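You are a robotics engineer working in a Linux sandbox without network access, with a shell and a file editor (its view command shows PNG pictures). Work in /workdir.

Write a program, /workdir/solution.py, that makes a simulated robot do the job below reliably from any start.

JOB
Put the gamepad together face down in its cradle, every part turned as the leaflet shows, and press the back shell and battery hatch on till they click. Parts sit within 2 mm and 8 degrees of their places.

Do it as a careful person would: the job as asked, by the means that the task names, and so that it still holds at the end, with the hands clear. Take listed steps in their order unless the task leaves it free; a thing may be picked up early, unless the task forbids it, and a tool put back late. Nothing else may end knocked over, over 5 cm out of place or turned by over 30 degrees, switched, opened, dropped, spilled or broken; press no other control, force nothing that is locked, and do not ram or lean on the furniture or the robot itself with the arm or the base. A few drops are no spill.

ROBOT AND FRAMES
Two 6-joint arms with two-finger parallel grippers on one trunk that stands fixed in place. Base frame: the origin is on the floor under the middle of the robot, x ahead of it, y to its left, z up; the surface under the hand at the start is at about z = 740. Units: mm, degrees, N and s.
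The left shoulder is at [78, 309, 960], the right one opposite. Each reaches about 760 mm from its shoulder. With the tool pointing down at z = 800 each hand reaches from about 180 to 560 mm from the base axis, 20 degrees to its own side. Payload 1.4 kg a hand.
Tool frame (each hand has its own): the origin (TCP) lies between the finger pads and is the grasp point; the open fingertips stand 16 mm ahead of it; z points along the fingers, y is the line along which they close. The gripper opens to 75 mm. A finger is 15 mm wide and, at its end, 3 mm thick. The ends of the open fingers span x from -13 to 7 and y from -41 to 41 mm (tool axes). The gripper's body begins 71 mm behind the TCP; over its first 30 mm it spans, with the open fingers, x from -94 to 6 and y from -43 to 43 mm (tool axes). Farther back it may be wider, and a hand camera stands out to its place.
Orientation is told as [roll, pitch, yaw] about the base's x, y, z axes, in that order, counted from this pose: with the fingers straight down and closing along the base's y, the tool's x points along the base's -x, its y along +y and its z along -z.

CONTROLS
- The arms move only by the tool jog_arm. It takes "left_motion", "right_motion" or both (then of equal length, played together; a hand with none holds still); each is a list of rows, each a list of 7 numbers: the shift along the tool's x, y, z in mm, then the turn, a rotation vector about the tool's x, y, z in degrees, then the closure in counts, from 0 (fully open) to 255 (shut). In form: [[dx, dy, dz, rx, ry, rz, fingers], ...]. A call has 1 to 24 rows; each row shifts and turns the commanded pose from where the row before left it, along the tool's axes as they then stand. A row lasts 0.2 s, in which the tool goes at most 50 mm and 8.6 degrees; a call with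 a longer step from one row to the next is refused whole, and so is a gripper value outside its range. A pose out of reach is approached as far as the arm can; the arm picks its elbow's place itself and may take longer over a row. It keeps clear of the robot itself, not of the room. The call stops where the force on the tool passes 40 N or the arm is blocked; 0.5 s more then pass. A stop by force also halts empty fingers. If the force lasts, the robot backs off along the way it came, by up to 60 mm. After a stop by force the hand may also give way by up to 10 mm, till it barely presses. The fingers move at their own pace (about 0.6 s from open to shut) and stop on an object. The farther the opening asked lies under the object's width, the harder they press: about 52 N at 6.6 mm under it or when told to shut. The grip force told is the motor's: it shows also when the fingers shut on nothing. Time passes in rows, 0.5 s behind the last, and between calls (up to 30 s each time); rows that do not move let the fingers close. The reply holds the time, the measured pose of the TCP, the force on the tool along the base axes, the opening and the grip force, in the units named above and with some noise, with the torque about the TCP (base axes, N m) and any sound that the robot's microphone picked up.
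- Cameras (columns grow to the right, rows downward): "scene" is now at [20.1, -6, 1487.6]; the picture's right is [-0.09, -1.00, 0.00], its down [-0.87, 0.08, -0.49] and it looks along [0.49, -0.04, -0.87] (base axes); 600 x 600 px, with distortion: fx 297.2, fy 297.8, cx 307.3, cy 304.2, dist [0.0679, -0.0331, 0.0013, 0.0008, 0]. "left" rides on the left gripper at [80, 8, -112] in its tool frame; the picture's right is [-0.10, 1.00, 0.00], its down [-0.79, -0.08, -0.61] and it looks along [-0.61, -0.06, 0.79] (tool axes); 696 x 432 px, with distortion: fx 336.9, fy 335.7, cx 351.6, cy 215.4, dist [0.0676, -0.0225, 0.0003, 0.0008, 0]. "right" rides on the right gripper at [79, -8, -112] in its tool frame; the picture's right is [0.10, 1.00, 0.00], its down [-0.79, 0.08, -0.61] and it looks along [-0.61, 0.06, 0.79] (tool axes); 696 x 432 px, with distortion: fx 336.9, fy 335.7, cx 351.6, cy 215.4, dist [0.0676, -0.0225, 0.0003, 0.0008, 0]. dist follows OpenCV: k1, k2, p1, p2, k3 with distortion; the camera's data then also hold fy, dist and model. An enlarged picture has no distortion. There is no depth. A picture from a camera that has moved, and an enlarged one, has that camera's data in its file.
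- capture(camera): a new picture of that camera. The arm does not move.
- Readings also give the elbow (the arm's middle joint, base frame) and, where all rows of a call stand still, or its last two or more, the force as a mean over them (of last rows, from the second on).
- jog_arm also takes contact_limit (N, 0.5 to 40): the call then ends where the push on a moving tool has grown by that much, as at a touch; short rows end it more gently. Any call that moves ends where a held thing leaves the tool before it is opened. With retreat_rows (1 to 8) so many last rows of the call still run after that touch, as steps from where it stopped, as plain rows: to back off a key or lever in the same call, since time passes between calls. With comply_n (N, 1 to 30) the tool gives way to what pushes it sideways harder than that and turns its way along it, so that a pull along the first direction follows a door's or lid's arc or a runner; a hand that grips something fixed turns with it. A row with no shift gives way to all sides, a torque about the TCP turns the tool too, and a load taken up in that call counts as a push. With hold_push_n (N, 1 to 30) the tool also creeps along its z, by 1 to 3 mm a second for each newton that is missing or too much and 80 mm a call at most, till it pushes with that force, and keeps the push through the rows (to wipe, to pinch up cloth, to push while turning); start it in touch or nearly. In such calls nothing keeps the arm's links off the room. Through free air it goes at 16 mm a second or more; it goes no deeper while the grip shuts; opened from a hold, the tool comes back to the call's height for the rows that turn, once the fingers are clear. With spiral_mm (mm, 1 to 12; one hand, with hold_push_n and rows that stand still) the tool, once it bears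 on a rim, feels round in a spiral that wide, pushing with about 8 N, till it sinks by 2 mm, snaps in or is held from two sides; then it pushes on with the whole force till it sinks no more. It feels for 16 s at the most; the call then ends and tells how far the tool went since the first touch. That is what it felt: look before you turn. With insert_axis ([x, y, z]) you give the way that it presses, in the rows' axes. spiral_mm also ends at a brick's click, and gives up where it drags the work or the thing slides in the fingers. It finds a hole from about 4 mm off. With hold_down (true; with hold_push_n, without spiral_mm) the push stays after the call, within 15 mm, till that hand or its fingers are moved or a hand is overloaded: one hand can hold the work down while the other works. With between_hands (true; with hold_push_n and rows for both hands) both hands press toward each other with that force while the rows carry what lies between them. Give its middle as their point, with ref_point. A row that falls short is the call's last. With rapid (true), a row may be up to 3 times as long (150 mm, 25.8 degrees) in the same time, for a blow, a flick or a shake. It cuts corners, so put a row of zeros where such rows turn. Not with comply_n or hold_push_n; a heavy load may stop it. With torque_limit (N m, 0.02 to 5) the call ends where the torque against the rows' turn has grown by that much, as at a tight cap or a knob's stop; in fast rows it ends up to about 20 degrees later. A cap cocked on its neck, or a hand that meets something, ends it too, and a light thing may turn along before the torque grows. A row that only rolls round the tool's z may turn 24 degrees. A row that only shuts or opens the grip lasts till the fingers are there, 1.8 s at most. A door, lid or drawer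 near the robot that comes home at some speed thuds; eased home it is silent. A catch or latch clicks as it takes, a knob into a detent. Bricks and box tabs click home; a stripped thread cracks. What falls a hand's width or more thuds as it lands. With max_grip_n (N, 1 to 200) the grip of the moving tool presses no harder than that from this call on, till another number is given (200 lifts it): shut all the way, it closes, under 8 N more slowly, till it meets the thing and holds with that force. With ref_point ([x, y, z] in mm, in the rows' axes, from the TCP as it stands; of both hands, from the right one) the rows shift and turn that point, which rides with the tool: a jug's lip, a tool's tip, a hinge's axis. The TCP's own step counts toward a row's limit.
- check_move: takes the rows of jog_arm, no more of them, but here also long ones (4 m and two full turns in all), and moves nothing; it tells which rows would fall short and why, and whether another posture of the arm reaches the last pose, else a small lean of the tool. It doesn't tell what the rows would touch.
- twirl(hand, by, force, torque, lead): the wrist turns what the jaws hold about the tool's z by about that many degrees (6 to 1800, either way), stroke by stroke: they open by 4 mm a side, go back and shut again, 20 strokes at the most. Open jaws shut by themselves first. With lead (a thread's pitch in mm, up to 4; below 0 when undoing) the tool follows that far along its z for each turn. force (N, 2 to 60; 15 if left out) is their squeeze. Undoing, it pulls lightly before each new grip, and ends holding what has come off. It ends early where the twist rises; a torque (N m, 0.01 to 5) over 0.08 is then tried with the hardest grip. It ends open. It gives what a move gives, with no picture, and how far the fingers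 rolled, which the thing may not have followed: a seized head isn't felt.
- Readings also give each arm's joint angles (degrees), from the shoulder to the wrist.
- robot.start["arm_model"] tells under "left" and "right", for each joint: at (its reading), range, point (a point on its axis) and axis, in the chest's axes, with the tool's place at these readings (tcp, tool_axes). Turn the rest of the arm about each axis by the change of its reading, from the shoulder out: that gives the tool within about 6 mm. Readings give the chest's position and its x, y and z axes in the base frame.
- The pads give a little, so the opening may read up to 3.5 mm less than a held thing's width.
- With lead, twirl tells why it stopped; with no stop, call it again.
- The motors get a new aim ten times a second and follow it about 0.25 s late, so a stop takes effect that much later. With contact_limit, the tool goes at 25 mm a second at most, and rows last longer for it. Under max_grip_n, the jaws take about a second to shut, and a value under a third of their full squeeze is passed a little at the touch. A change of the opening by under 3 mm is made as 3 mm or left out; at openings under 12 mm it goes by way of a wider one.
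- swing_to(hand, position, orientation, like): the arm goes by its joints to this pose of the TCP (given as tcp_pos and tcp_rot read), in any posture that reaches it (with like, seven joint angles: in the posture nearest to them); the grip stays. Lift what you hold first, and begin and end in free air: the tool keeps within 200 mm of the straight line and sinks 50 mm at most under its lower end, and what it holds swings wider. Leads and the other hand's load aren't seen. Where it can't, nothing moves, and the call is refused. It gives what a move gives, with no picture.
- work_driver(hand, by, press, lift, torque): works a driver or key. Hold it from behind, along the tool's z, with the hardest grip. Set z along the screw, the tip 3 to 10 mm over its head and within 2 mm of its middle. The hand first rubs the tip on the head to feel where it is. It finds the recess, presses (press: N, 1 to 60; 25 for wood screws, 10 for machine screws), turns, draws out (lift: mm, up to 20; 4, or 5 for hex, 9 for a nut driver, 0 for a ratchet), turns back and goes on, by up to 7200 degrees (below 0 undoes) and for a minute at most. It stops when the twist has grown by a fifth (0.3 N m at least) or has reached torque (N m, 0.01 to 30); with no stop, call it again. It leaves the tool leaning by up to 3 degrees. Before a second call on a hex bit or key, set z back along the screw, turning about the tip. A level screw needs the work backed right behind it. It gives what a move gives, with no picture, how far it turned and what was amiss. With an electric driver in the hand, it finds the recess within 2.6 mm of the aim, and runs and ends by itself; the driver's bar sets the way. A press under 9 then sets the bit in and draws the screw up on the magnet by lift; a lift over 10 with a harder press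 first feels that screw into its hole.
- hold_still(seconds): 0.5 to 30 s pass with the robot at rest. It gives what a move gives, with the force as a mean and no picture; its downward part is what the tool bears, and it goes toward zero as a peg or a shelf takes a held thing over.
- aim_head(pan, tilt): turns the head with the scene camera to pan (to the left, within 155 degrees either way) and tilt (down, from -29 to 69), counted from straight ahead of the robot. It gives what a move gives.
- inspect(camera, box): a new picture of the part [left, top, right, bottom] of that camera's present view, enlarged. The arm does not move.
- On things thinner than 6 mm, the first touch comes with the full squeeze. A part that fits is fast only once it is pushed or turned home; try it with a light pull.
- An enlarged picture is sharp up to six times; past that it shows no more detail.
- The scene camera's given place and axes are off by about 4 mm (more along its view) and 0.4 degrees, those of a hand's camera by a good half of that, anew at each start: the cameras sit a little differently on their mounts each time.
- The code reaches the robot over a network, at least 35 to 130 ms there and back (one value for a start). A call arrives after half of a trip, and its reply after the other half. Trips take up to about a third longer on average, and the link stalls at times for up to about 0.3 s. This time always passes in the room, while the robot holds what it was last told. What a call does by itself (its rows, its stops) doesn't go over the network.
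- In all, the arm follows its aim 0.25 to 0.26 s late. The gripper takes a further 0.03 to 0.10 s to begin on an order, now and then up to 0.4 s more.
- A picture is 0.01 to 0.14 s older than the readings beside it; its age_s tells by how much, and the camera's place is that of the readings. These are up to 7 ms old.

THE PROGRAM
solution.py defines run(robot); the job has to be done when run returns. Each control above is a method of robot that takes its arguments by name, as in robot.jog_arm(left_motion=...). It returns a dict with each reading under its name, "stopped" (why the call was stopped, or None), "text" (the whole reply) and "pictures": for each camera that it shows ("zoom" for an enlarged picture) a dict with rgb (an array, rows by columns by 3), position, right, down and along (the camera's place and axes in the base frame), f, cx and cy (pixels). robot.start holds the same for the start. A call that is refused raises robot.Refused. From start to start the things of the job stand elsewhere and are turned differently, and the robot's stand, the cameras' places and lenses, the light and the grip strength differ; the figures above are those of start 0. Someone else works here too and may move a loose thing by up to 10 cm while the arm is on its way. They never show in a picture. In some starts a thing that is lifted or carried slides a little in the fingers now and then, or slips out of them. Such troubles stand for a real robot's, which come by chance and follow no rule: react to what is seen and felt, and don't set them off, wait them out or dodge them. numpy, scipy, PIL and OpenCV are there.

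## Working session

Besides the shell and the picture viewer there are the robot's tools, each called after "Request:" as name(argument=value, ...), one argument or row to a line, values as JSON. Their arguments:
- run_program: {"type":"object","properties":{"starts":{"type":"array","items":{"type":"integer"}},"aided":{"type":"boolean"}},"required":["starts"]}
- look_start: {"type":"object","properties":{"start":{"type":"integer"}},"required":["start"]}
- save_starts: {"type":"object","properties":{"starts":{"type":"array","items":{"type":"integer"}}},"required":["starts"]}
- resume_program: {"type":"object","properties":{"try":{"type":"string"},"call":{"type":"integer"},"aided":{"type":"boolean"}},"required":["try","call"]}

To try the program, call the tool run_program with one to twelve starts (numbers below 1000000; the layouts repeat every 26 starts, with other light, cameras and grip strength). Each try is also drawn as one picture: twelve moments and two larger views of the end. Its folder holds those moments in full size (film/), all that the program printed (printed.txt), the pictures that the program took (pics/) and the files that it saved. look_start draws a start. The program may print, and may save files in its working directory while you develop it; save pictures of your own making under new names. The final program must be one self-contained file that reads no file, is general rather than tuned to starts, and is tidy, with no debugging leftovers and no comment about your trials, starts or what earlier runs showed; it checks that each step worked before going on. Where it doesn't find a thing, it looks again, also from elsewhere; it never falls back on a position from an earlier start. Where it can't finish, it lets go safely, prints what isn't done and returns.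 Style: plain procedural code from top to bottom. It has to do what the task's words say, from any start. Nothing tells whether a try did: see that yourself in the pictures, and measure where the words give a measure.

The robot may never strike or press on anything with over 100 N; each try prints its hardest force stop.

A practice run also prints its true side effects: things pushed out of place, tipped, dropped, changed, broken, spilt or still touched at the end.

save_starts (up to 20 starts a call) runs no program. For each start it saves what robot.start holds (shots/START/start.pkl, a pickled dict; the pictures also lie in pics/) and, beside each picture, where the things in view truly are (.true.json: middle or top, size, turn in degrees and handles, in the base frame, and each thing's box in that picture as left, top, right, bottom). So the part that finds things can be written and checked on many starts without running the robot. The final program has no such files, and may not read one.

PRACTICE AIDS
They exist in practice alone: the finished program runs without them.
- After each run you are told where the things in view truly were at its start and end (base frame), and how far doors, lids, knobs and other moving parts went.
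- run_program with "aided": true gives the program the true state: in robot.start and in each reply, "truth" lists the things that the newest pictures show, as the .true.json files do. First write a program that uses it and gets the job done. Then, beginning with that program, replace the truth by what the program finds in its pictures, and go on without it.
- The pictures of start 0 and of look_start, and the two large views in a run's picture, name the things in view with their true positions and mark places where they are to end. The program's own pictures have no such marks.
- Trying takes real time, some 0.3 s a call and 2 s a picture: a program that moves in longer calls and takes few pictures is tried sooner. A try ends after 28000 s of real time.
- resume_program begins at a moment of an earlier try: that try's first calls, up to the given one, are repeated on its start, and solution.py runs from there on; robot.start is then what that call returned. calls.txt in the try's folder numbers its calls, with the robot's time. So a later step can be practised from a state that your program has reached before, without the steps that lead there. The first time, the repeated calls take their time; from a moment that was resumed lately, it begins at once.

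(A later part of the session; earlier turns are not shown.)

```bash
cd /workdir; sed -n 400,880p solution.py
```

```text
               for k, (i, j) in enumerate(((1, 1), (-1, 1), (-1, -1), (1, -1)))]
    return np.vstack(corners)


def cross(x, y, reach, half):
    arm = np.array([(half, -half), (reach, -half), (reach, half)])
    return np.vstack([arm @ spin(2, 90 * k)[:2, :2].T for k in range(4)]) + [x, y]


def inset(outline, distance):
    along = np.roll(outline, -1, 0) - outline
    normal = along[:, ::-1] * [-1, 1] / norm(along)[:, None]
    mitre = normal + np.roll(normal, 1, 0)
    return outline + distance * mitre / (mitre * normal).sum(1)[:, None]


def solid(points, colour=None, drawn=True):
    """A convex piece. An edge is: its ends, its two faces' normals, whether it is a crease (0.5 for
    a bevel, which looks like one from afar), and how deep it lies in a hole."""
    points = np.asarray(points, float)
    hull, edges = ConvexHull(points), []
    for i, (corners, neighbours) in enumerate(zip(hull.simplices, hull.neighbors)):
        for k, j in enumerate(neighbours):
            a, b = hull.equations[i, :3], hull.equations[j, :3]
            if drawn and i < j and a @ b < 0.99999:
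                ends = points[[corners[k - 1], corners[k - 2]]]
                near = hull.equations[(hull.equations[:, :3] @ ends.T + hull.equations[:, 3:]).min(1) > -0.65, :3]
                across = near[abs(near @ (ends[1] - ends[0])) < 0.05 * norm(ends[1] - ends[0])]
                edges.append(np.r_[ends.ravel(), a, b, max(a @ b < 0.6, 0.5 * ((across @ across.T).min() < 0.3)), 0])
    unique = np.unique(hull.equations.round(3), axis=0, return_index=True)[1]
    return dict(points=points[hull.vertices], planes=hull.equations[unique], edges=np.reshape(edges, (-1, 14)),
                faces=points[hull.simplices], normals=hull.equations[:, :3], colour=colour)


def prism(outline, bottom, top, colour=None, drawn=True):
    return solid(np.vstack([level(outline, bottom), level(outline, top)]), colour, drawn)


def lathe(x, y, profile, count=32):
    return np.vstack([level(circle(x, y, radius, count), z) for radius, z in profile])


def block(centre, size, radius=0):
    """The corners of a box, with its edges rounded by radius."""
    steps = np.radians([0, 30, 60, 90] if radius > 1 else [0, 45, 90] if radius else [0])
    arc = [(np.cos(a) * np.cos(b), np.sin(a) * np.cos(b), np.sin(b)) for a in steps for b in steps]
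    signs = np.array(list(itertools.product((1, -1), repeat=3)))
    return ((np.array(size) / 2 - radius + radius * np.array(arc)) * signs[:, None]).reshape(-1, 3) + centre


def loft(rings):
    """The edges of a body that is given by its outlines from the bottom to the top."""
    rings = np.array(rings)
    ahead = np.roll(rings, -1, 1)
    normals = np.cross(ahead[:-1] - rings[:-1], rings[1:] - rings[:-1])
    up = np.tile([0., 0, 1], (1, rings.shape[1], 1))
    normals = np.vstack([-up, normals / norm(normals)[..., None], up])
    level_edges = np.dstack([rings, ahead, normals[:-1], normals[1:]])
    rising_edges = np.dstack([rings[:-1], rings[1:], normals[1:-1], np.roll(normals[1:-1], 1, 1)])
    edges = np.vstack([level_edges, rising_edges]).reshape(-1, 12)
    return np.c_[edges, (edges[:, 6:9] * edges[:, 9:]).sum(1) < 0.6, np.zeros(len(edges))]


def line(points, normal=(0, 0, 1), closed=True, sunk=0):
    """Edges drawn on a face."""
    edges = np.c_[points, np.roll(points, -1, 0), np.tile(np.r_[normal, normal, 1, sunk], (len(points), 1))]
    return edges if closed else edges[:-1]


def ring(x, y, radius, z, up=1):
    return line(level(circle(x, y, radius, 16), z), (0, 0, up))


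def surface(piece, spacing):
    """Points spread over a convex piece, with their normals."""
    points, normals = [], []
    for (a, b, c), normal in zip(piece['faces'], piece['normals']):
        count = int(1.5 * max(norm(a - b), norm(b - c), norm(c - a)) / spacing) + 1
        i, j = np.triu_indices(count + 1)
        points.append(a + np.outer(i, b - a) / count + np.outer(j - i, c - a) / count)
        normals.append(np.tile(normal, (len(i), 1)))
    points, normals = np.vstack([piece['points']] + points), np.vstack([0 * piece['points']] + normals)
    kept = np.unique(np.c_[points / spacing, 0.7 * normals[:, 2]].round(), axis=0, return_index=True)[1]
    return points[kept], normals[kept]


def shape(solids, lines=(), holes=()):
    """A model made of convex pieces, lines drawn on them, and the outlines of its holes."""
    points = np.vstack([s['points'] for s in solids])
    return dict(solids=solids, points=points, edges=np.vstack([s['edges'] for s in solids] + list(lines)),
                holes=[np.float32(hole) for hole in holes], planes=np.vstack([s['planes'] for s in solids]),
                first=np.cumsum([0] + [len(s['planes']) for s in solids[:-1]]), radius=norm(points).max())


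def hidden(model, points, eye, shrink=0.12):
    """Which points the model hides from the eye."""
    planes = np.float32(model['planes'])
    a = np.float32(points) @ planes[:, :3].T + planes[:, 3] + np.float32(shrink)
    b = planes[:, :3] @ np.float32(eye) + planes[:, 3] + np.float32(shrink)
    crossing = a / (a - b + np.float32(1e-9))
    enters = np.maximum.reduceat(np.where(a > 0, np.where(b > 0, 2, crossing), 0), model['first'], axis=1)
    leaves = np.minimum.reduceat(np.where((a <= 0) & (b > 0), crossing, 1), model['first'], axis=1)
    return (enters < leaves).any(1)


def finger(side):
    """A finger's pieces in the tool's frame, with its inner face at y = 0."""
    tip = [(7, 0, 15.55), (7, 2.17, 16), (7, 2.98, 14.94), (-4.1, 0, 15.55), (-4.1, 2.17, 16), (-5.1, 2.98, 14.94)]
    knee = [(7, 0, -11.9), (7, 7.71, -11.9), (-28.35, 0, -11.9), (-28.35, 4, -11.9)]
    root = [(7, 0, -45.3), (7, 21.5, -45.3), (-70, 0, -45.3), (-70, 6, -45.3)]
    heel = [(7, 0, -66), (7, 30, -66), (-94, 0, -66), (-94, 8, -66)]
    return [np.array(piece) * [1, side, 1] for piece in (tip + knee, knee + root, root + heel)]


@functools.lru_cache(maxsize=500)
def gripper(opening):
    fingers = [solid(piece + [0, side * opening / 2, 0]) for side in (1, -1) for piece in finger(side)]
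    model = shape(fingers + [prism(rectangle(-44, 0, 102, 90), -130, -64)])
    heights = model['edges'][:, [2, 5]]
    upright = (np.ptp(heights, axis=1) > 0.1) & (heights.min(1) > -46)
    model['edges'] = model['edges'][upright | (heights.min(1) > 14)]
    model['edges'][:, 12] = 0
    return model


def hand_points():
    """Points on the hand for clearance checks: close together on the fingertips, farther apart on the
    rest. The fourth column tells which way a point goes as the fingers open."""
    tips, rest = [], []
    for side in (1, -1):
        pieces = [solid(piece) for piece in finger(side)]
        fine, coarse = surface(pieces[0], 2.2)[0], np.vstack([surface(piece, 11)[0] for piece in pieces])
        tips.append(np.insert(fine[fine[:, 2] > -6], 3, side, axis=1))
        rest.append(np.insert(coarse[coarse[:, 2] < -10], 3, side, axis=1))
    camera = carry(frame(spin(1, -37.6), (87, 0, -121)), block((0, 0, 0), (24, 40, 24)))
    for piece, spacing in ((block((-44, 0, -80), (102, 90, 30)), 25), (block((-44, 0, -102.5), (102, 128, 45)), 25),
                           (block((-44, 0, -150), (60, 60, 110)), 40), (block((-80, 0, -60), (30, 90, 14)), 25),
                           (block((40, 0, -120), (80, 24, 10)), 16), (camera, 14)):
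        rest.append(np.insert(surface(solid(piece), spacing)[0], 3, 0, axis=1))
    return np.float32(np.vstack(tips)), np.float32(np.vstack(rest))


TIP_POINTS, BODY_POINTS = hand_points()
PINCH, SIGHT = np.array([2, 0, 12.5]), np.array([-0.53, 0, 0.848])


# The front shell's frame: x toward the shoulder buttons, y to the left, z up from its inner face.
HALF_OUTLINE = np.array([
    (32.1, 26), (32, 45), (31.9, 56), (29.8, 64), (27.4, 67.9), (23.4, 72.6), (18.4, 75.5), (10.7, 78.1), (2, 79.8),
    (-12, 81.3), (-24, 82.4), (-33, 82.9), (-42, 82.7), (-54, 81.5), (-60.6, 79.5), (-67.1, 75.3), (-69.8, 71.3),
    (-71.4, 64.5), (-71.1, 60), (-68.3, 53.4), (-64.5, 49.5), (-57, 45.5), (-50, 42.2), (-41, 38.2), (-37, 35),
    (-34.1, 29.9), (-33.1, 22.5)])
OUTLINE = np.vstack([HALF_OUTLINE, HALF_OUTLINE[::-1] * [1, -1]])
BUTTON_HOLES = [(13, 46), (0, 59), (0, 33), (-13, 46)]
PINS = [(15, 61, 1.6, 12), (-15, 31, 1.6, 12), (10, 16, 1.6, 12), (27.5, 41, 1.6, 10), (-24.5, 30, 2, 18.4)]


def front_shell(walls=True):
    holes = [circle(x, y, 5.45) for x, y in BUTTON_HOLES + [(9, 0)]]
    holes += [rectangle(-6, 11, 5.5, 12.55), rectangle(-6, -11, 5.5, 12.55), cross(0, -46, 13.26, 4.58)]
    lines = [line(level(hole, 0)) for hole in holes] + [line(level(hole, -3), sunk=3) for hole in holes]
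    lines += [line(level(circle(x, y, radius), 0)) for x, y in BUTTON_HOLES for radius in (6.77, 7.54)]
    solids, lip, inner = [], inset(OUTLINE, 2.43), inset(OUTLINE, 3.95)
    for i in range(len(OUTLINE)):
        k = [i, (i + 1) % len(OUTLINE)]
        if OUTLINE[k, 0].min() > 31 and OUTLINE[k, 1].prod() > 0:
            continue
        solids += [prism(np.vstack([OUTLINE[k], inner[k]]), -3, 9, drawn=False),
                   prism(np.vstack([lip[k], inner[k]]), 8, 11.45, drawn=False)]
        if walls:
            rims = ((OUTLINE, 9), (lip, 9), (lip, 11.45), (inner, 11.45), (inner, 0))
            lines += [line(level(rim[k], z), closed=False) for rim, z in rims]
    for side in (1, -1):
        for x, y, radius, height in PINS:
            profile = [(radius, -0.5), (radius, height - 2), (0.6, height)]
            solids.append(solid(lathe(x, side * y, profile, 12), drawn=walls))
        a, b = rectangle(-43, side * 63, 18.7, 18.7), rectangle(-43, side * 63, 21.6, 21.6)
        solids += [prism(np.vstack([a[[i, i - 1]], b[[i, i - 1]]]), -0.5, 4, drawn=False) for i in range(4)]
        lines += [line(level(rim, z)) for rim, z in ((a, 0), (b, 0), (b, 4))]
    model = shape(solids, lines, holes)
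    model['edges'] = model['edges'][model['edges'][:, [2, 5]].max(1) != -0.5]
    return model


SHELL, SHELL_HOLES = front_shell(), front_shell(walls=False)


# ---------------------------------------------------------------- the parts

# Each part's frame has the front shell's axes when the part is in its place.
COLOURS = dict(mat=(70, 110, 95), yellow=(200, 173, 38), green=(52, 110, 55), red=(156, 50, 45), purple=(90, 62, 123),
               white=(195, 197, 180), grey=(118, 123, 121), black=(52, 55, 53), pink=(180, 134, 144),
               blue=(130, 168, 190), slate=(52, 55, 57), board=(30, 73, 48), navy=(36, 46, 70), gold=(122, 102, 42),
               ochre=(160, 133, 32), label=(86, 88, 84))
BAY, BACK_TOP = -2, 12.4


def button(colour):
    return shape([solid(lathe(0, 0, [(3.47, -7.05), (5.2, -5), (5.2, 1)]), colour),
                  solid(lathe(0, 0, [(6.6, 0), (6.6, 6.45), (6.05, 7)]), colour)])


def menu_button():
    return shape([solid(block((0, 0, -1.55), (4.9, 11.9, 9.1), 1.28), 'grey'),
                  solid(block((0, 0, 3.4), (8.95, 14.97, 6.8), 0.7), 'grey')])


def direction_pad(disc_drawn=True):
    arms = [solid(block((0, 0, -2), size, 1.29), 'black') for size in ((25.8, 8.65, 10), (8.65, 25.8, 10))]
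    return shape(arms + [solid(lathe(0, 0, [(15.47, 0), (15.47, 6.4), (14.85, 7)]), 'black', disc_drawn)])


def shoulder_button():
    return shape([prism(rectangle(-2, 0, 8.04, 26, 0.87), -6.48, 6.48, 'black'),
                  solid(block((3.9, 0, 0), (3.8, 25.7, 12.7), 1.6), 'black')],
                 [ring(-3, 0, 2.04, 6.48), ring(-3, 0, 2.04, -6.48, -1)])


def contact_pad(outline, colour, holes, dots, radius):
    return shape([prism(outline, -2.5, 2.5, colour)], [ring(x, y, radius, 2.5) for x, y in dots] +
                 [ring(x, y, 2.11, 2.5 * up, up) for x, y in holes for up in (1, -1)])


def motor():
    weight, disc = block((-13.26, 0, 2.4), (5.44, 12, 6.65), 2.44), lathe(0, 0, [(7, 8), (7, 9.35)], 20)
    return shape([solid(block((0, 0, 0), (18.1, 18.04, 15.9), 2.7), 'black'), solid(weight, 'gold'),
                  solid(disc @ spin(1, 90).T, 'label'), prism(rectangle(0, 0, 12.04, 12.04), 7, 8, 'label')])


def circuit_board():
    board = prism(rectangle(0, 0, 50, 128, 3.3), -1.6, 0, 'board')
    board['edges'] = board['edges'][board['edges'][:, [2, 5]].min(1) == 0]
    tops = ((-21.95, 0, 6, 23.8, 3.7, 'white'), (20.85, 0, 7, 17.7, 3.2, None), (0, 0, 13.9, 13.9, 1.55, 'black'),
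            (3, -35, 13.95, 18, 1.9, None))
    return shape([board] + [prism(rectangle(*top[:4]), -0.5, *top[4:]) for top in tops],
                 [ring(-20.5, y, 2.38, 0) for y in (30, -30)])


def wall(length, thickness, bottom, eaves, ridge):
    """The corners of a gabled wall that runs along y."""
    profile = (thickness / 2, bottom), (thickness / 2, eaves), (0.1, ridge)
    return np.array([(side * x, end * length / 2, z) for side in (1, -1) for x, z in profile for end in (1, -1)])


def back_shell():
    rings = [level(inset(OUTLINE, step), z) for step, z in ((0.15, 0), (0.15, 9.2), (1, 11.2), (2.3, BACK_TOP))]
    x, y = OUTLINE.T
    solids = [solid(np.vstack([r[some] for r in rings]), 'slate', drawn=False)
              for some in (x > -33.5, (y > 37) & (x < 5), (y < -37) & (x < 5))]
    solids.append(solid(carry(at(BAY), wall(51.2, 2.7, BACK_TOP, 19, 19.6))))
    lines = [loft(rings)]
    for side in (1, -1):
        solids += [solid(carry(at(BAY + side * 17.6), wall(53, 2.1, BACK_TOP, 19.4, 20.5))),
                   solid(carry(at(BAY, side * 26.6, 0, 90), wall(37.3, 2.1, BACK_TOP, 19.4, 20.5)))]
        lines += [line(level(cross(BAY + side * 8.9, -side * 18.35, 3.62, 0.97), BACK_TOP + 0.15)),
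                  line(level(rectangle(BAY + side * 8.9, side * 18.35, 1.94, 7.24), BACK_TOP + 0.15))]
    return shape(solids, lines)


def cell():
    profiles = (([(6.3, -24.46), (7.08, -23.7), (7.08, 9.44)], 'navy'), ([(2.7, 23), (2.7, 25.25)], None),
                ([(7.08, 9.44), (7.08, 23.7), (6.3, 24.46)], 'ochre'))
    return shape([solid(lathe(0, 0, profile) @ spin(0, -90).T, colour) for profile, colour in profiles])


def hatch():
    profile = (0, -8.4), (0, 7.95), (0.9, 8.4)
    body = np.vstack([level(rectangle(0, 0, 41.9 - bevel, 59.9 - bevel), z) for bevel, z in profile])
    return shape([solid(body, 'slate')], [line(level(rectangle(0, y, 20, 1.36), 8.6)) for y in (-6, -2, 2, 6)])


def turns(axis, count):
    return spin(axis, np.arange(count) * 360 / count)


def distinct(rotations, symmetries):
    """Leave out the rotations after which a symmetric part looks the same."""
    kept = {}
    for R in np.reshape(rotations, (-1, 3, 3)):
        kept.setdefault(min(tuple(same.round(2).ravel()) for same in R @ symmetries), R)
    return np.array(list(kept.values()))


def grip(centre, axes, width, slack=2.5, cost=0):
    """Ways to pinch a part: where, along which axis, how wide it is there, how much higher the pinch
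    may lie, and how unwelcome it is."""
    return [np.r_[centre, axis, width, slack, cost] for axis in axes]


def describe(model, colour, grips, symmetries, rests, entry, drop, lever, force=12, proud=0, crown=None):
    """A kind of part. rests: the axes on which it can stand; entry: height over its place at which it
    meets its guides; drop: from how high it may be let go; lever: distance of the guides from its middle;
    force: of the grip; proud: how high it stands till it is pressed home; crown: where to press it."""
    grips = np.array(grips)
    closing = grips[:, 3:6]
    across = np.cross(closing, [0.36, 0.48, 0.8])
    across = np.where(abs(closing[:, 2:]) < 0.5, np.cross(closing, [0, 0, 1]), across)
    across /= norm(across)[:, None]
    R = np.stack([across, closing, np.cross(across, closing)], -1)[:, None] @ turns(1, 72)
    standing = dict(zip(('+z', '-z', '+y', '-y', '+x', '-x'), [*spin(0, [0, 180, 90, -90]), *spin(1, [-90, 90])]))
    lies = distinct([turns(2, 24) @ standing[up] for up in rests.split()], symmetries)
    tumbled = distinct([turns(2, 24) @ spin(0, tilt) @ R for tilt in (45, 90, 135) for R in turns(2, 8)], symmetries)
    spacing = max(2, model['radius'] / 9)
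    skin = [(*surface(piece, spacing), piece['colour']) for piece in model['solids']]
    grasps = frame(R, grips[:, None, :3] - R @ PINCH).reshape(-1, 4, 4)
    weights = np.array([10, 10, 10, 1])
    tree = cKDTree((grasps * weights).reshape(-1, 16))
    twins = np.array([tree.query((S @ grasps * weights).reshape(-1, 16))[1] for S in frame(symmetries)])
    width, slack, cost = np.repeat(grips[:, 6:], 72, axis=0).T
    return dict(model=model, colour=colour, grasps=grasps, twins=twins, width=width, slack=slack, cost=cost,
                symmetries=frame(symmetries), lies=lies, tumbled=tumbled, entry=entry, drop=drop, lever=lever,
                force=force, proud=proud, crown=crown,
                skin=np.vstack([s[0] for s in skin]), normals=np.vstack([s[1] for s in skin]),
                tints=np.vstack([np.tile(COLOURS.get(s[2], (0, 0, 0)), (len(s[0]), 1)) for s in skin]))


def catalogue():
    x, y, z = ([axis, -axis] for axis in np.eye(3))
    round_, one, all_ways = turns(2, 24)[:, 0], turns(2, 1), '+z -z +y -y +x -x'
    corners, dots = list(itertools.product((15, -15), repeat=2)), [(13, 0), (-13, 0), (0, 13), (0, -13)]
    large = contact_pad(rectangle(0, 0, 40, 40, 7), 'pink', corners, dots, 3.2)
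    small = contact_pad(rectangle(0, 0, 29, 42, 4), 'blue', [(8.5, 16), (8.5, -16)],
                        [(7.5, 0), (-7.5, 11), (-7.5, -11)], 2.8)
    board_grips = sum((grip((0, k, 0.3), x, 50, 1, abs(k) / 20) for k in (0, 20, -20)), [])
    kinds = {
        'back shell': describe(
            back_shell(), 'slate', grip((BAY, 0, 17), x, 37.3, 1.5) + grip((BAY, 0, 17), y, 55.3, 1.5),
            one, '+z', entry=3, drop=0, lever=70, force=30, proud=2, crown=(BAY - 8.9, 0, BACK_TOP)),
        'circuit board': describe(
            circuit_board(), 'board', board_grips + grip((-22, 0, 3), y, 23.8, 2, 1.5),
            one, '+z', entry=6.5, drop=2, lever=35, force=20),
        'hatch': describe(
            hatch(), 'slate', grip((0, 0, 3), x, 41.9, 3) + grip((0, 0, 3), y, 59.9, 3),
            turns(2, 2), '+z', entry=8, drop=0, lever=30, force=20, proud=2, crown=(0, 0, 8.6)),
        'large pad': describe(
            large, 'pink', grip((0, 0, 0), x + y, 40, 2),
            turns(2, 4), '+z -z', entry=5, drop=1.5, lever=21, force=8),
        'small pad': describe(
            small, 'blue', grip((0, 0, 0), x, 29, 2) + grip((0, 0, 0), y, 42, 2),
            one, '+z -z', entry=5, drop=1.5, lever=18, force=8),
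        'cell': describe(
            cell(), 'navy', grip((0, 0, 0), turns(1, 24)[:, 0], 14.2, 1.5) + grip((0, 0.4, 0), y, 49.7, 3, 0.5),
            turns(1, 24), '+z +y', entry=7.5, drop=4, lever=20),
        'direction pad': describe(
            direction_pad(), 'black', grip((0, 0, 3.5), round_, 31),
            turns(2, 4), '+z -z', entry=7.1, drop=3, lever=13),
        'shoulder button': describe(
            shoulder_button(), 'black', grip((0, 0, 0), x, 11.8, 5) + grip((-1, 0, 0), y, 26, 5),
            turns(0, 2), all_ways, entry=10, drop=4, lever=10),
        'motor': describe(
            motor(), 'black', grip((0, 0, 1), y, 18, 4) + grip((0, 0, 0), z, 16, 4) + grip((-3.2, 0, 2), x, 25.7, 2, 3),
            one, '+z -z +y -y -x', entry=4, drop=1.5, lever=9),
        'menu button': describe(
            menu_button(), 'grey',
            grip((0, 0, 3.4), x, 9) + grip((0, 0, 3.4), y, 15) + grip((0, 0, 0.35), z, 12.9, 1.5, 2),
            turns(2, 2), all_ways, entry=6.1, drop=2.5, lever=6)}
    for colour in ('yellow', 'green', 'red', 'purple', 'white'):
        kinds[colour + ' button'] = describe(
            button(colour), colour, grip((0, 0, 3.5), round_, 13.2) + grip((0, 0, 0), z, 14, 1, 3),
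            turns(2, 24), '+z -z +y', entry=7, drop=3, lever=0)
    # The direction pad's cross shows under its disc only in a slanting view.
    pad = kinds['direction pad']
    pad['cost'] = pad['cost'] + 20 * np.maximum(abs(pad['grasps'][:, 2, :3] @ SIGHT) - 0.62, 0)
    return kinds


KINDS, CROSS = catalogue(), direction_pad(disc_drawn=False)

# The parts and their places in the leaflet's order. Each layer is checked before the next one covers it.
LAYERS = [[('yellow button', at(13, 46)), ('green button', at(0, 59)), ('red button', at(0, 33)),
           ('purple button', at(-13, 46)), ('menu button', at(-6, 11)), ('menu button', at(-6, -11)),
           ('white button', at(9, 0)), ('direction pad', at(0, -46)),
           ('shoulder button', at(30.5, 41, 6.5)), ('shoulder button', at(30.5, -41, 6.5))],
          [('large pad', at(0, 46, 9.5)), ('large pad', at(0, -46, 9.5)), ('small pad', at(1.5, 0, 9.5)),
           ('motor', at(-43, 63, 8)), ('motor', at(-43, -63, 8))],
          [('circuit board', at(-4, 0, 13.6))],
          [('back shell', at(0, 0, 9))],
          [('cell', at(BAY + 8.9, 0.4, 9 + BACK_TOP + 7.1, 180)), ('cell', at(BAY - 8.9, -0.4, 9 + BACK_TOP + 7.1))],
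          [('hatch', at(BAY, 0, 9 + BACK_TOP + 8.4))]]
STEPS = sum(LAYERS, [])


# ---------------------------------------------------------------- pictures and fitting

def project(view, points):
    local = (np.atleast_2d(points) - view['pose'][:3, 3]) @ view['pose'][:3, :3]
    return local[:, :2] / np.maximum(local[:, 2:], 1) * view['f'] + view['centre']


def rays(view, pixels):
    x = (np.atleast_2d(pixels) - view['centre']) / view['f']
    return np.c_[x, np.ones(len(x))] @ view['pose'][:3, :3].T


def on_level(view, pixels, z):
    """Where the lines of sight through pixels meet a height."""
    d = rays(view, pixels)
    return view['pose'][:3, 3] + d * (z - view['pose'][2, 3]) / d[:, 2:]


def snap(robot, camera, points, margin=0):
    """An enlarged picture that holds these points with a margin in mm round them."""
    lens = STATION['lens', camera]
    pose = tool_pose(camera) @ ARMS[camera]['mount'] if camera in SIDE else STATION['head']
    local = carry(inv(pose), np.atleast_2d(points))
    x = local[:, :2] / np.maximum(local[:, 2:], 20)
    pixels = x * (1 + lens['dist'][0] * np.minimum((x ** 2).sum(1), 1))[:, None] * lens['f'] + [lens['cx'], lens['cy']]
    size = lens['size']
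    span = np.ptp(pixels, axis=0) + 2 * margin * lens['f'] / max(local[:, 2].mean(), 20)
    span = size * np.clip((span / size).max(), 1 / 6, 0.8)
    corner = np.clip((pixels.min(0) + pixels.max(0) - span) / 2, 0, size - span)
    picture = robot.inspect(camera=camera, box=[int(v) for v in np.r_[corner, corner + span]])['pictures']['zoom']
    view = dict(camera=camera, pose=told_camera(picture), f=picture['f'], size=size, blockers=[],
                centre=np.array([picture['cx'], picture['cy']]), rgb=np.asarray(picture['rgb']))
    if camera in SIDE:
        arm = ARMS[camera]
        view.update(q=arm['q'], pose=pose, opening=arm['opening'])
        view['blockers'].append((gripper(arm['opening']), tool_pose(camera)))
    return view


def smooth(view):
    if 'smooth' not in view:
        view['smooth'] = cv2.GaussianBlur(np.float32(view['rgb']), (0, 0), 0.9)
    return view['smooth']


def sample(image, pixels):
    pixels = np.float32(pixels).reshape(len(pixels), -1, 2)
    return cv2.remap(image, pixels, None, cv2.INTER_LINEAR, borderMode=cv2.BORDER_REPLICATE)


def in_sight(model, T, view, points, others):
    """Which points of a model show in the picture."""
    pixels = project(view, carry(T, points))
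    seen = ((pixels > 3) & (pixels < view['size'] - 4)).all(1)
    eye, others = view['pose'][:3, 3], view['blockers'] + list(others)
    for body, pose, shrink in [(model, T, 0.12)] + [(body, pose, -0.5) for body, pose in others]:
        toward, aside = T[:3, 3] - eye, pose[:3, 3] - eye
        if seen.any() and norm(np.cross(toward / norm(toward), aside)) < 1.3 * (model['radius'] + body['radius']):
            back = inv(pose)
            seen[seen] = ~hidden(body, carry(back @ T, points[seen]), carry(back, eye), shrink)
    return seen


def edge_points(model, T, view, others=(), gap=6, most=500):
    """Points along the model's visible edges, and the edges' directions, in the model's frame."""
    eye, edges = carry(inv(T), view['pose'][:3, 3]), model['edges']
    sight = eye - edges[:, :3]
    first, second = (sight * edges[:, 6:9]).sum(1) > 0, (sight * edges[:, 9:12]).sum(1) > 0
    edges = edges[(first != second) | (first & (edges[:, 12] > 0.7 * (view['f'] > 5 * norm(eye))))]
    a, b = project(view, carry(T, edges[:, :3])), project(view, carry(T, edges[:, 3:6]))
    inside = (np.maximum(a, b) > 0).all(1) & (np.minimum(a, b) < view['size']).all(1)
    edges, lengths = edges[inside], np.minimum(norm(a - b)[inside], 2000)
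    ends = np.cumsum(lengths)
    gap = max(gap, lengths.sum() / most / 2)
    marks = np.arange(gap / 2, lengths.sum(), gap)
    k = np.searchsorted(ends, marks)
    edges, along = edges[k], edges[k, 3:6] - edges[k, :3]
    points = edges[:, 3:6] - along * ((ends[k] - marks) / lengths[k])[:, None]
    seen = in_sight(model, T, view, points, others)
    for i in np.nonzero(seen & (edges[:, 13] > 0))[0]:
        mouth = points[i] + (eye - points[i]) * edges[i, 13] / (eye[2] - points[i, 2])
        seen[i] = any(cv2.pointPolygonTest(hole, (mouth[0], mouth[1]), True) > 0.3 for hole in model['holes'])
    return points[seen], (along / norm(along)[:, None])[seen]


def edge_normals(view, points, directions):
    pixels = project(view, points)
    along = project(view, points + 0.1 * directions) - pixels
    return pixels, along[:, ::-1] * [1, -1] / (norm(along)[:, None] + 1e-9)


def find_edges(view, pixels, normals, reach):
    """Where the picture has edges across each point's normal, and how clear they are (0 to 1)."""
    steps, along = np.arange(-reach - 1, reach + 2)[None, :, None] * normals[:, None], normals[:, ::-1] * [1, -1]
    profile = sum(sample(smooth(view), (pixels + k * along)[:, None] + steps) for k in (-2, 0, 2)) / 3
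    slope = norm(profile[:, 2:] - profile[:, :-2]) / 2
    a, b, c = slope[:, :-2], slope[:, 1:-1], slope[:, 2:]
    peak = (b > a) & (b >= c)
    contrast = np.maximum(b - 0.4 * np.median(slope) - 0.2, 0) / (profile[:, 2:-2].mean(2) + 25)
```

```bash
cd /workdir; sed -n 880,1300p solution.py
```

```text
    contrast = np.maximum(b - 0.4 * np.median(slope) - 0.2, 0) / (profile[:, 2:-2].mean(2) + 25)
    places = np.arange(1 - reach, reach) + peak * 0.5 * (a - c) / np.minimum(a - 2 * b + c, -1e-6)
    return places, peak * contrast / (contrast + 0.035)


def belief(*spreads, axes=np.eye(3), pivot=(0, 0, 0)):
    """Information matrix from the standard deviations along three axes and of the turns about them."""
    root = np.kron(np.eye(2), axes) / spreads
    root[3:, :3] = np.radians(np.cross(pivot, root[:3, :3].T)).T
    return root @ root.T


def fit(model, T, views, prior, others=(), reaches=(10, 5, 2.5), expected=None, gap=6):
    """Refine a pose on the pictures' edges. Gives the pose, the share of the model's edges that the
    pictures bear out, and the information matrix."""
    expected = T if expected is None else expected
    for reach in reaches:
        found = []
        for view in views:
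            points, directions = edge_points(model, T, view, others, gap)
            if len(points) > 5:
                pixels, normals = edge_normals(view, carry(T, points), directions @ T[:3, :3].T)
                found.append((view, points, pixels, normals, *find_edges(view, pixels, normals, int(reach) + 4)))
        if not found:
            return expected, 0, prior
        for step in (2, 2.5, 3.2, 4):
            information, pull, support = prior.copy(), -prior @ offset(T, expected), []
            for view, points, pixels, normals, places, clarity in found:
                world = carry(T, points)
                now, R = project(view, world), view['pose'][:3, :3]
                depth = (world - view['pose'][:3, 3]) @ R[:, 2]
                slope = np.c_[normals * view['f'], -((now - view['centre']) * normals).sum(1)] @ R.T / depth[:, None]
                J = np.c_[slope, np.radians(np.cross(world - T[:3, 3], slope))]
                grain = np.hypot(0.8, 0.08 * view['f'] / depth.mean())
                spread = max(reach / step, grain)
                misses = places - ((now - pixels) * normals).sum(1)[:, None]
                weights = clarity * np.exp(-0.5 * (misses / spread) ** 2)
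                best = np.arange(len(points)), weights.argmax(1)
                weight = weights[best] / (2 * spread ** 2 + (0.5 * view['f'] / depth) ** 2)
                information += J.T @ (J * weight[:, None])
                pull += J.T @ (weight * misses[best])
                support.append((clarity * np.exp(-0.5 * (misses / (1.6 * grain)) ** 2)).max(1))
            T = shifted(T, np.linalg.solve(information, pull))
    return T, np.concatenate(support).mean(), information


def edge_map(view, scale):
    """Edge direction (as a doubled angle) and clarity for each pixel of a reduced picture."""
    if ('edges', scale) not in view:
        image = cv2.resize(np.log(smooth(view) + 25), None, fx=1 / scale, fy=1 / scale, interpolation=cv2.INTER_AREA)
        gx, gy = cv2.Sobel(image, -1, 1, 0) / 8, cv2.Sobel(image, -1, 0, 1) / 8
        xx, yy, xy = (gx * gx).sum(2), (gy * gy).sum(2), (gx * gy).sum(2)
        size = np.sqrt(xx + yy) + 1e-6
        view['edges', scale] = np.dstack([xx - yy, 2 * xy]) / (size * (size + 0.08))[..., None]
    return view['edges', scale]


def slide(model, T, view, reach, others=(), scale=2):
    """Shift a pose across the picture, by up to `reach` mm, to where its edges match best."""
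    points, directions = edge_points(model, T, view, others, gap=2 * scale, most=120)
    if len(points) < 6:
        return T, 0
    eye = view['pose'][:3, 3]
    r = int(reach * view['f'] / norm(T[:3, 3] - eye) / scale) + 1
    field = cv2.copyMakeBorder(edge_map(view, scale), *[r + 2] * 4, cv2.BORDER_CONSTANT)
    pixels, normals = edge_normals(view, carry(T, points), directions @ T[:3, :3].T)
    doubled = np.c_[normals[:, 0] ** 2 - normals[:, 1] ** 2, 2 * normals[:, 0] * normals[:, 1]].astype(np.float32)
    corners = np.round((pixels + 0.5) / scale - 0.5).astype(int) + 2
    votes = sum(field[v:v + 2 * r + 1, u:u + 2 * r + 1] @ d for (u, v), d in zip(corners, doubled)) / len(points)
    v, u = np.unravel_index(votes.argmax(), votes.shape)
    middle = pixels.mean(0)
    a, b = rays(view, [middle, middle + scale * np.array([u - r, v - r])])
    R = rotation(np.degrees(np.cross(a, b)) / norm(a) / norm(b))
    return frame(R, eye - R @ eye) @ T, votes[v, u]


# ---------------------------------------------------------------- work station and calibration

TABLE, MAT, PLATE = 740, 750, 759
STATION = {}
PARKED = {hand: inverse(hand, tool([250, 35 + 405 * side, 1000], 10 * side, 10)) for hand, side in SIDE.items()}


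def easing(rows):
    """Shares of a way that begins and ends slowly, without its two ends."""
    share = np.linspace(0, 1, int(rows) + 4)[1:-1, None]
    return share ** 2 * (3 - 2 * share)


def swing(robot, hand, goal):
    """Go straight to joint angles, high over the table."""
    q = ARMS[hand]['q']
    follow(robot, hand, list(q + (goal - q) * easing(abs(goal - q).max() / 5.2)) + [goal], learn=True)


def start_cameras(robot):
    STATION['head'] = told_camera(robot.start['pictures']['scene'])
    for camera, picture in robot.start['pictures'].items():
        STATION['lens', camera] = dict(picture, rgb=None, size=np.array(picture['rgb'].shape[1::-1]))


def turn_head(robot, pan):
    robot.aim_head(pan=pan, tilt=60)
    STATION['head'] = told_camera(robot.capture(camera='scene')['pictures']['scene'])


def find_shell(robot):
    """The front shell is the largest pale thing on the green mat."""
    view = snap(robot, 'scene', level(rectangle(450, 0, 500, 1000), MAT))
    r, g, b = np.moveaxis(smooth(view), 2, 0)
    green = cv2.morphologyEx(np.uint8((g > 1.15 * r + 2) & (b > r) & (b < 1.1 * g)), cv2.MORPH_OPEN, np.ones((3, 3)))
    if not green.any():
        raise Failure('the mat was not found')
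    outline = max(cv2.findContours(green, cv2.RETR_EXTERNAL, cv2.CHAIN_APPROX_SIMPLE)[0], key=cv2.contourArea)
    mat = cv2.fillPoly(np.zeros_like(green), [cv2.convexHull(outline)], 1) > 0
    pale = mat & (r > 0.85 * g) & (g > 1.1 * np.median(g[mat]))
    if not pale.any():
        raise Failure('the mat is empty')
    _, _, stats, centres = cv2.connectedComponentsWithStats(np.uint8(pale))
    middle = on_level(view, centres[1 + stats[1:, cv2.CC_STAT_AREA].argmax()], PLATE)[0]
    overview, view = view, snap(robot, 'scene', middle, 125)
    tries = [slide(SHELL, at(*middle, yaw) @ at(x=14), view, 20) for yaw in range(-20, 21, 4)]
    T = max(tries, key=lambda t: t[1])[0]
    T = at(*on_level(view, project(view, T[:3, 3]), PLATE)[0], rotvec(T[:3, :3])[2])
    prior = belief(5, 5, 0.01, 0.01, 0.01, 3)
    T, _, _ = fit(SHELL_HOLES, T, [view], prior, reaches=(6, 3))
    T, support, _ = fit(SHELL, T, [view], prior, reaches=(2.5, 2))
    if support < 0.3:
        raise Failure('the front shell was not found')
    STATION['cradle'] = STATION['shell'] = T
    balance(overview)
    map_station()


def viewpoint(point, yaw, pitch, range_, over):
    """The tool pose from which the hand's camera sees a point so many degrees over its axis."""
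    T = tool([0, 0, 0], yaw, pitch)
    angle = np.radians(37.6 - over)
    T[:3, 3] = point - carry(T, [80 - range_ * np.sin(angle), 0, range_ * np.cos(angle) - 112])
    return T


def locate_shell(view, guess, doubt):
    """The empty shell's pose in a picture, from a guess that may be `doubt` mm off."""
    prior = belief(doubt, doubt, doubt, *[doubt / 3] * 3)
    sight = guess[:3, 3] - view['pose'][:3, 3]
    starts = [slide(SHELL, shifted(guess, np.r_[0, 0, 0, turn * sight / norm(sight)]), view, 3 * doubt)
              for turn in (np.arange(-6, 7, 3) if doubt > 6 else [0])]
    best = guess, 0, prior
    for T, _ in sorted(starts, key=lambda s: -s[1])[:2]:
        T, _, _ = fit(SHELL_HOLES, T, [view], prior, reaches=(10, 6, 3))
        best = max(best, fit(SHELL, T, [view], prior, reaches=(4, 2.5)), key=lambda f: f[1])
    return best


def solve_correction(hand, sightings):
    """Find the arm's correction that best explains where its camera saw the shell."""
    arm = ARMS[hand]

    def misfit(correction):
        errors = [weight @ offset(corrected(hand, q, correction) @ arm['mount'] @ seen, STATION['cradle'])
                  for q, seen, weight in sightings]
        return np.r_[np.ravel(errors), (correction - USUAL_CORRECTION) / CORRECTION_SPREAD]

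    result = least_squares(misfit, arm['correction'], loss='soft_l1', f_scale=2, x_scale=CORRECTION_SPREAD, max_nfev=20)
    arm['correction'] = result.x


def measure_mount(robot, hand):
    """Learn how the camera sits on the hand from a picture of the fingers. Tells whether that worked."""
    arm = ARMS[hand]
    set_fingers(robot, hand, 45, rows=3)
    view = snap(robot, hand, carry(tool_pose(hand), [0, 0, 0]), 22)
    set_fingers(robot, hand, 75)
    view.update(pose=arm['mount'], blockers=[])
    model, prior = gripper(view['opening']), belief(2.5, 2.5, 2.5, 0.2, 0.2, 0.2)
    starts = [slide(model, at(*SIGHT * farther), view, 8)[0] for farther in range(-14, 15, 2)]
    fits = [fit(model, at(*T[:3, 3]), [view], prior, reaches=(14, 8, 4, 2.5), expected=at()) for T in starts]
    T, support, _ = max(fits, key=lambda f: f[1])
    if support > 0.57:
        arm['mount'] = inv(T) @ arm['mount']
    return support > 0.57


def sighting(view, T, information):
    """The joint angles, the shell's pose before the camera, and the weight of that measurement."""
    spread = inv(information) + inv(belief(0.4, 0.4, 0.4, 0.1, 0.1, 0.1))
    return view['q'], inv(view['pose']) @ T, np.linalg.cholesky(inv(spread)).T


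def calibrate(robot, hand):
    """Look at the shell from several sides to learn how the arm's readings are off."""
    arm, views, sightings, mounted = ARMS[hand], [], [], False
    middle = carry(STATION['cradle'], [-15, 0, 0])
    bearing = np.degrees(np.arctan2(middle[1] - 300 * SIDE[hand], middle[0] - 60))
    for yaw, pitch, roll, range_ in ((0, 10, 0, 260), (45, 0, 0, 240), (80, 15, 0, 220), (30, 25, -20, 230),
                                     (0, 35, 0, 250), (-30, 25, 20, 230), (-80, 15, 0, 220), (-45, 0, 0, 240),
                                     (0, 20, 0, 220)):
        for ease in np.linspace(0, 1, 11):
            T = viewpoint(middle, bearing + yaw * (1 - ease), pitch + (30 - pitch) * ease, range_, 15)
            pivot = at(*middle, bearing + yaw * (1 - ease))
            T = pivot @ frame(spin(0, roll)) @ inv(pivot) @ T
            if leeway(joints_for(hand, T)) > 6:
                break
        else:
            continue
        swing(robot, hand, exact_joints(hand, T))
        mounted = mounted or measure_mount(robot, hand)
        view = snap(robot, hand, carry(STATION['cradle'], level(OUTLINE, 5)), 25 if len(sightings) < 2 else 5)
        T, support, information = locate_shell(view, STATION['cradle'], (12, 7, 4)[min(len(sightings), 2)])
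        views.append(view)
        if support > 0.4:
            sightings.append(sighting(view, T, information))
            solve_correction(hand, sightings)
    sightings = []
    for view in views:
        T = corrected(hand, view['q'], arm['correction'])
        view.update(pose=T @ arm['mount'], blockers=[(gripper(view['opening']), T)])
        T, support, information = locate_shell(view, STATION['cradle'], 2)
        if support > 0.45:
            sightings.append(sighting(view, T, information))
    if len(sightings) < 5 or not mounted:
        raise Failure('the shell was not seen well enough to calibrate the arm')
    solve_correction(hand, sightings)
    balance(views[0])


# ---------------------------------------------------------------- height map of everything in the way

MAP_X, MAP_Y = np.arange(0, 1000), np.arange(-750, 750)
LOOSE, PLACED = [], []  # parts that lie about, and parts in their places (posed in the shell's frame)
MISTAKEN, LOST = [], set()  # places where a part was wrongly thought to be, and kinds of which one went astray
TRIED = []  # tool poses that were already tried for the part at hand
CRADLE = shape([prism(OUTLINE, -3, 12)])
TRUNK = shape([prism(rectangle(100, 0, 130, 900), 880, 902)])


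def mat_fixtures():
    """The mat with what is built onto it, in the cradle's frame: solid pieces, and the holes in them."""
    pieces = [prism(rectangle(33, 0, 299, 700), -20, -9), prism(rectangle(-38.5, 160, 110, 70, 5), -20, -1)]
    pieces += [prism(rectangle(x, 240, 19, 26, 4), -20, -0.5) for x in (-28.5, -73.5)]
    pieces += [prism(rectangle(x + i, -150 + j, 3, 7), -20, -5.5)
               for x in (-23.5, 18.5) for i in (-7, 7) for j in (-17, 17)]
    pieces += [prism(circle(x, y, 5, 12), -20, 7)
               for x, y in ((-20, 87.6), (-20, -87.6), (-78, 62), (-78, -62), (-39, 0), (37, 0))]
    plinths = ((76.5, 155, -12, 28, 28), (76.5, 225, 8, 28, 28), (141.5, 195, -8, 18, 30), (126.5, -35, 4, 36, 112))
    pieces += [solid(carry(at(x, y, -10.5, yaw), block((0, 0, 0), (a, b, 17)))) for x, y, yaw, a, b in plinths]
    holes = [circle(x, y, 5.5, 12) for x, y in ((-78.5, 140), (-78.5, 180), (-38.5, 140), (-38.5, 180), (1.5, 180))]
    return pieces, holes + [rectangle(x, 240, 5.5, 12.5) for x in (-28.5, -73.5)]


FIXTURES = shape(mat_fixtures()[0] + [prism(rectangle(0, 0, 62, 150), -8, -0.7)])


def stamp(heights, pieces, T):
    """Raise a map to the top of convex pieces."""
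    for piece in pieces:
        corners, planes = carry(T, piece['points'])[:, :2] - [MAP_X[0], MAP_Y[0]], piece['planes'] @ inv(T)
        rows, columns = (slice(max(int(a) - 1, 0), max(int(b) + 2, 0)) for a, b in zip(corners.min(0), corners.max(0)))
        planes = np.float32(planes - [0, 0, 0, 0.4] * norm(planes[:, :2])[:, None])
        x, y = np.float32(MAP_X[rows, None, None]), np.float32(MAP_Y[columns, None])
        rising = planes[:, 2] > 1e-4
        upward = np.where(rising, planes[:, 2], np.minimum(planes[:, 2], -1e-4))
        z = -(x * planes[:, 0] + y * planes[:, 1] + planes[:, 3]) / upward
        top, bottom = z[..., rising].min(-1), z[..., ~rising].max(-1)
        heights[rows, columns] = np.maximum(heights[rows, columns], np.where(top >= bottom, top, 0))


def fill(heights, outline, T, z):
    corners = carry(T, level(outline, 0))[:, 1::-1] - [MAP_Y[0], MAP_X[0]]
    cv2.fillPoly(heights, [np.int32(corners.round())], float(z))


def height_at(heights, points):
    rows = np.clip(points[..., 0] - (MAP_X[0] - 0.5), 0, len(MAP_X) - 1).astype(np.int32)
    columns = np.clip(points[..., 1] - (MAP_Y[0] - 0.5), 0, len(MAP_Y) - 1).astype(np.int32)
    return heights[rows, columns]


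def map_station():
    """The maps of what does not move: 'floor' is what a part can lie on, 'lowest' the lowest floor close
    by, and 'fixed' adds what else is in the way."""
    cradle, (pieces, holes) = STATION['cradle'], mat_fixtures()
    floor = np.full((len(MAP_X), len(MAP_Y)), TABLE, np.float32)
    stamp(floor, pieces, cradle)
    for hole in holes:
        fill(floor, hole, cradle, MAT)
    fill(floor, OUTLINE, cradle, PLATE)
    fixed, STATION['cradle area'] = floor.copy(), widened(np.uint8(floor > PLATE - 0.2), 4)
    for hole in SHELL['holes']:
        fill(floor, hole, cradle, PLATE - 7)
    cables, cloth, edge = rectangle(290, 520, 400, 315), rectangle(380, -480, 270, 200), rectangle(0, -800, 2000, 400)
    for outline, z in ((cables, 756), (cloth, 810), (edge, 1500)):
        fill(fixed, outline, cradle, z)
    fixed[MAP_X < 170] = 920
    STATION.update(floor=floor, lowest=-widened(-floor, 5), fixed=fixed)


def widened(heights, radius):
    """A map with everything on it grown sideways."""
    return cv2.dilate(heights, cv2.getStructuringElement(cv2.MORPH_ELLIPSE if radius < 5 else cv2.MORPH_RECT,
                                                         (2 * radius + 1,) * 2))


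def obstacle_map(target=None, present=True):
    """All obstacles, with or without a target. The leaflet leans back behind the mat and the target."""
    heights, others = STATION['fixed'].copy(), np.zeros_like(STATION['fixed'])
    stamp(heights, SHELL['solids'], STATION['shell'])
    for part in PLACED:
        stamp(heights, part['kind']['model']['solids'], STATION['shell'] @ part['pose'])
    for part in LOOSE:
        if present or part is not target:
            stamp(heights if part is target else others, part['kind']['model']['solids'], part['pose'])
    foot = STATION['cradle'][0, 3] + 238
    if target:
        foot = max(foot, carry(target['pose'], target['kind']['skin'])[:, 0].max() + 8)
    leaflet = np.float32(np.minimum(TABLE + 3 * (MAP_X - foot), 1030))
    return np.maximum(np.maximum(heights, widened(others, 1)), leaflet[:, None])


def lift_needed(heights, tools, points, opening=0):
    """How far each tool pose has to rise for these points of it to be over the map."""
    tools, opening = np.float32(tools).reshape(-1, 4, 4), np.float32(opening).reshape(-1, 1)
    axes = np.concatenate([tools[:, :3, :3], tools[:, :3, 1:2] * opening[..., None] / 2], 2)[..., :points.shape[1]]
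    lifts = []
    for k in range(0, len(tools), 1000):
        world = np.float32(points) @ axes[k:k + 1000].transpose(0, 2, 1) + tools[k:k + 1000, None, :3, 3]
        lifts.append((height_at(heights, world) - world[..., 2]).max(1))
    return np.concatenate(lifts) if lifts else np.zeros(0)


# ---------------------------------------------------------------- finding parts

def balance(view):
    """Learn a camera's colour cast from the mat."""
    grid = np.mgrid[-105:170:5, -330:330:5].reshape(2, -1).T
    pixels = project(view, carry(STATION['cradle'], level(grid, MAT - PLATE)))
    colours = sample(smooth(view), pixels[((pixels > 0) & (pixels < view['size'])).all(1)])[:, 0]
    colours = colours[colours[:, 1] > 1.15 * colours[:, 0]]
    lit = colours[colours[:, 1] >= np.percentile(colours[:, 1], 40)]
    STATION['gain', view['camera']] = np.float32(COLOURS['mat'] / np.median(lit, axis=0))


def likeness(camera, colours, wanted):
    """How well colours in a picture agree with a wanted one (0 to 1), allowing for shade and gloss."""
    wanted = np.log(np.float32(wanted) + 12)
    difference = np.log(colours * STATION['gain', camera] + 12) - wanted
    shade, vividness = difference.mean(-1, keepdims=True), norm(wanted - wanted.mean(-1, keepdims=True))
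    hue = norm(difference - shade) / (0.09 + 0.25 * vividness)
    return np.exp(-0.5 * (hue ** 2 + (shade[..., 0] / 0.55) ** 2))


def colour_match(kind, T, view, others=()):
    """How well the picture has a part's colours where the part would show them."""
    sight = carry(inv(T), view['pose'][:3, 3]) - kind['skin']
    facing = (kind['normals'] * sight).sum(1) / norm(sight)
    weights = np.maximum(facing - 0.25, 0) * (0.3 + np.maximum(kind['normals'] @ T[2, :3], 0)) * kind['tints'].any(1)
    seen = np.nonzero(weights)[0]
    seen = seen[in_sight(kind['model'], T, view, kind['skin'][seen], others)]
    if len(seen) < 3:
        return 0
    colours = sample(smooth(view), project(view, carry(T, kind['skin'][seen])))[:, 0]
    tint = np.unique(kind['tints'][seen].sum(1), return_inverse=True)[1]
    weights = weights[seen] / np.sqrt(np.bincount(tint, weights[seen]))[tint]
    return np.average(likeness(view['camera'], colours, kind['tints'][seen]), weights=weights)


def reduced(view, factor):
    if ('reduced', factor) not in view:
        rgb = cv2.resize(view['rgb'], None, fx=1 / factor, fy=1 / factor, interpolation=cv2.INTER_AREA)
        view['reduced', factor] = dict(camera=view['camera'], rgb=rgb, size=np.array(rgb.shape[1::-1]),
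                                       f=view['f'] / factor, centre=(view['centre'] + 0.5) / factor - 0.5)
    view['reduced', factor].update(pose=view['pose'], blockers=view['blockers'])
    return view['reduced', factor]


def reduction(model, scale):
    """How far a picture can be reduced for a rough search."""
    return max(1, round(scale * (model['radius'] / 10) ** 0.6 / 2.4))


def pixels_per_mm(view, point):
    return view['f'] / ((point - view['pose'][:3, 3]) @ view['pose'][:3, 2])


def lying(kind, R, view, point, floor=None, guess=MAT):
    """The pose, on the line of sight to a point, at which a part turned by R lies on the ground."""
    pixel, skin, floor = project(view, point), kind['skin'] @ R.T, STATION['floor'] if floor is None else floor
    point = on_level(view, pixel, guess - skin[:, 2].min())[0]
    for _ in range(2):
        point = on_level(view, pixel, (height_at(floor, skin + point) - skin[:, 2]).max())[0]
    return frame(R, point)


def lying_low(kind, R, view, point):
    """Like `lying`, on the lowest ground that is close to the line of sight."""
    return min((lying(kind, R, view, point, STATION['lowest'], guess) for guess in (MAT, TABLE)), key=lambda T: T[2, 3])


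def ranked(pairs):
    """Pairs of a score and a result, the best first."""
    return sorted(pairs, key=lambda pair: -pair[0])


def usualness(kind, T):
    """Most parts lie the right way up, and few of the others lean."""
    upright = (T[2, :3] @ kind['symmetries'][:, :3, 2].T).max()
    resting = (T[2, :3] @ kind['symmetries'][:, :3, :3] @ kind['lies'][:, 2].T).max()
    return 1 if upright > 0.985 else 0.9 if resting > 0.985 else 0.82


def judge(kind, T, view, prior, others=(), reaches=(4, 2.5), expected=None):
    """Fit a part in one picture and score the result by its edges and colours."""
    T, support, _ = fit(kind['model'], T, [view], prior, others, reaches, expected, gap=3)
    return support * (0.25 + 0.75 * np.sqrt(colour_match(kind, T, view, others))), T


def recognise(kind, view, poses, reach, doubt, others=()):
    """Try poses up to `reach` mm from where a part is thought to be, and lean the best ones. Gives a
    score and a pose."""
    model, scale = kind['model'], pixels_per_mm(view, poses[0][:3, 3])
```

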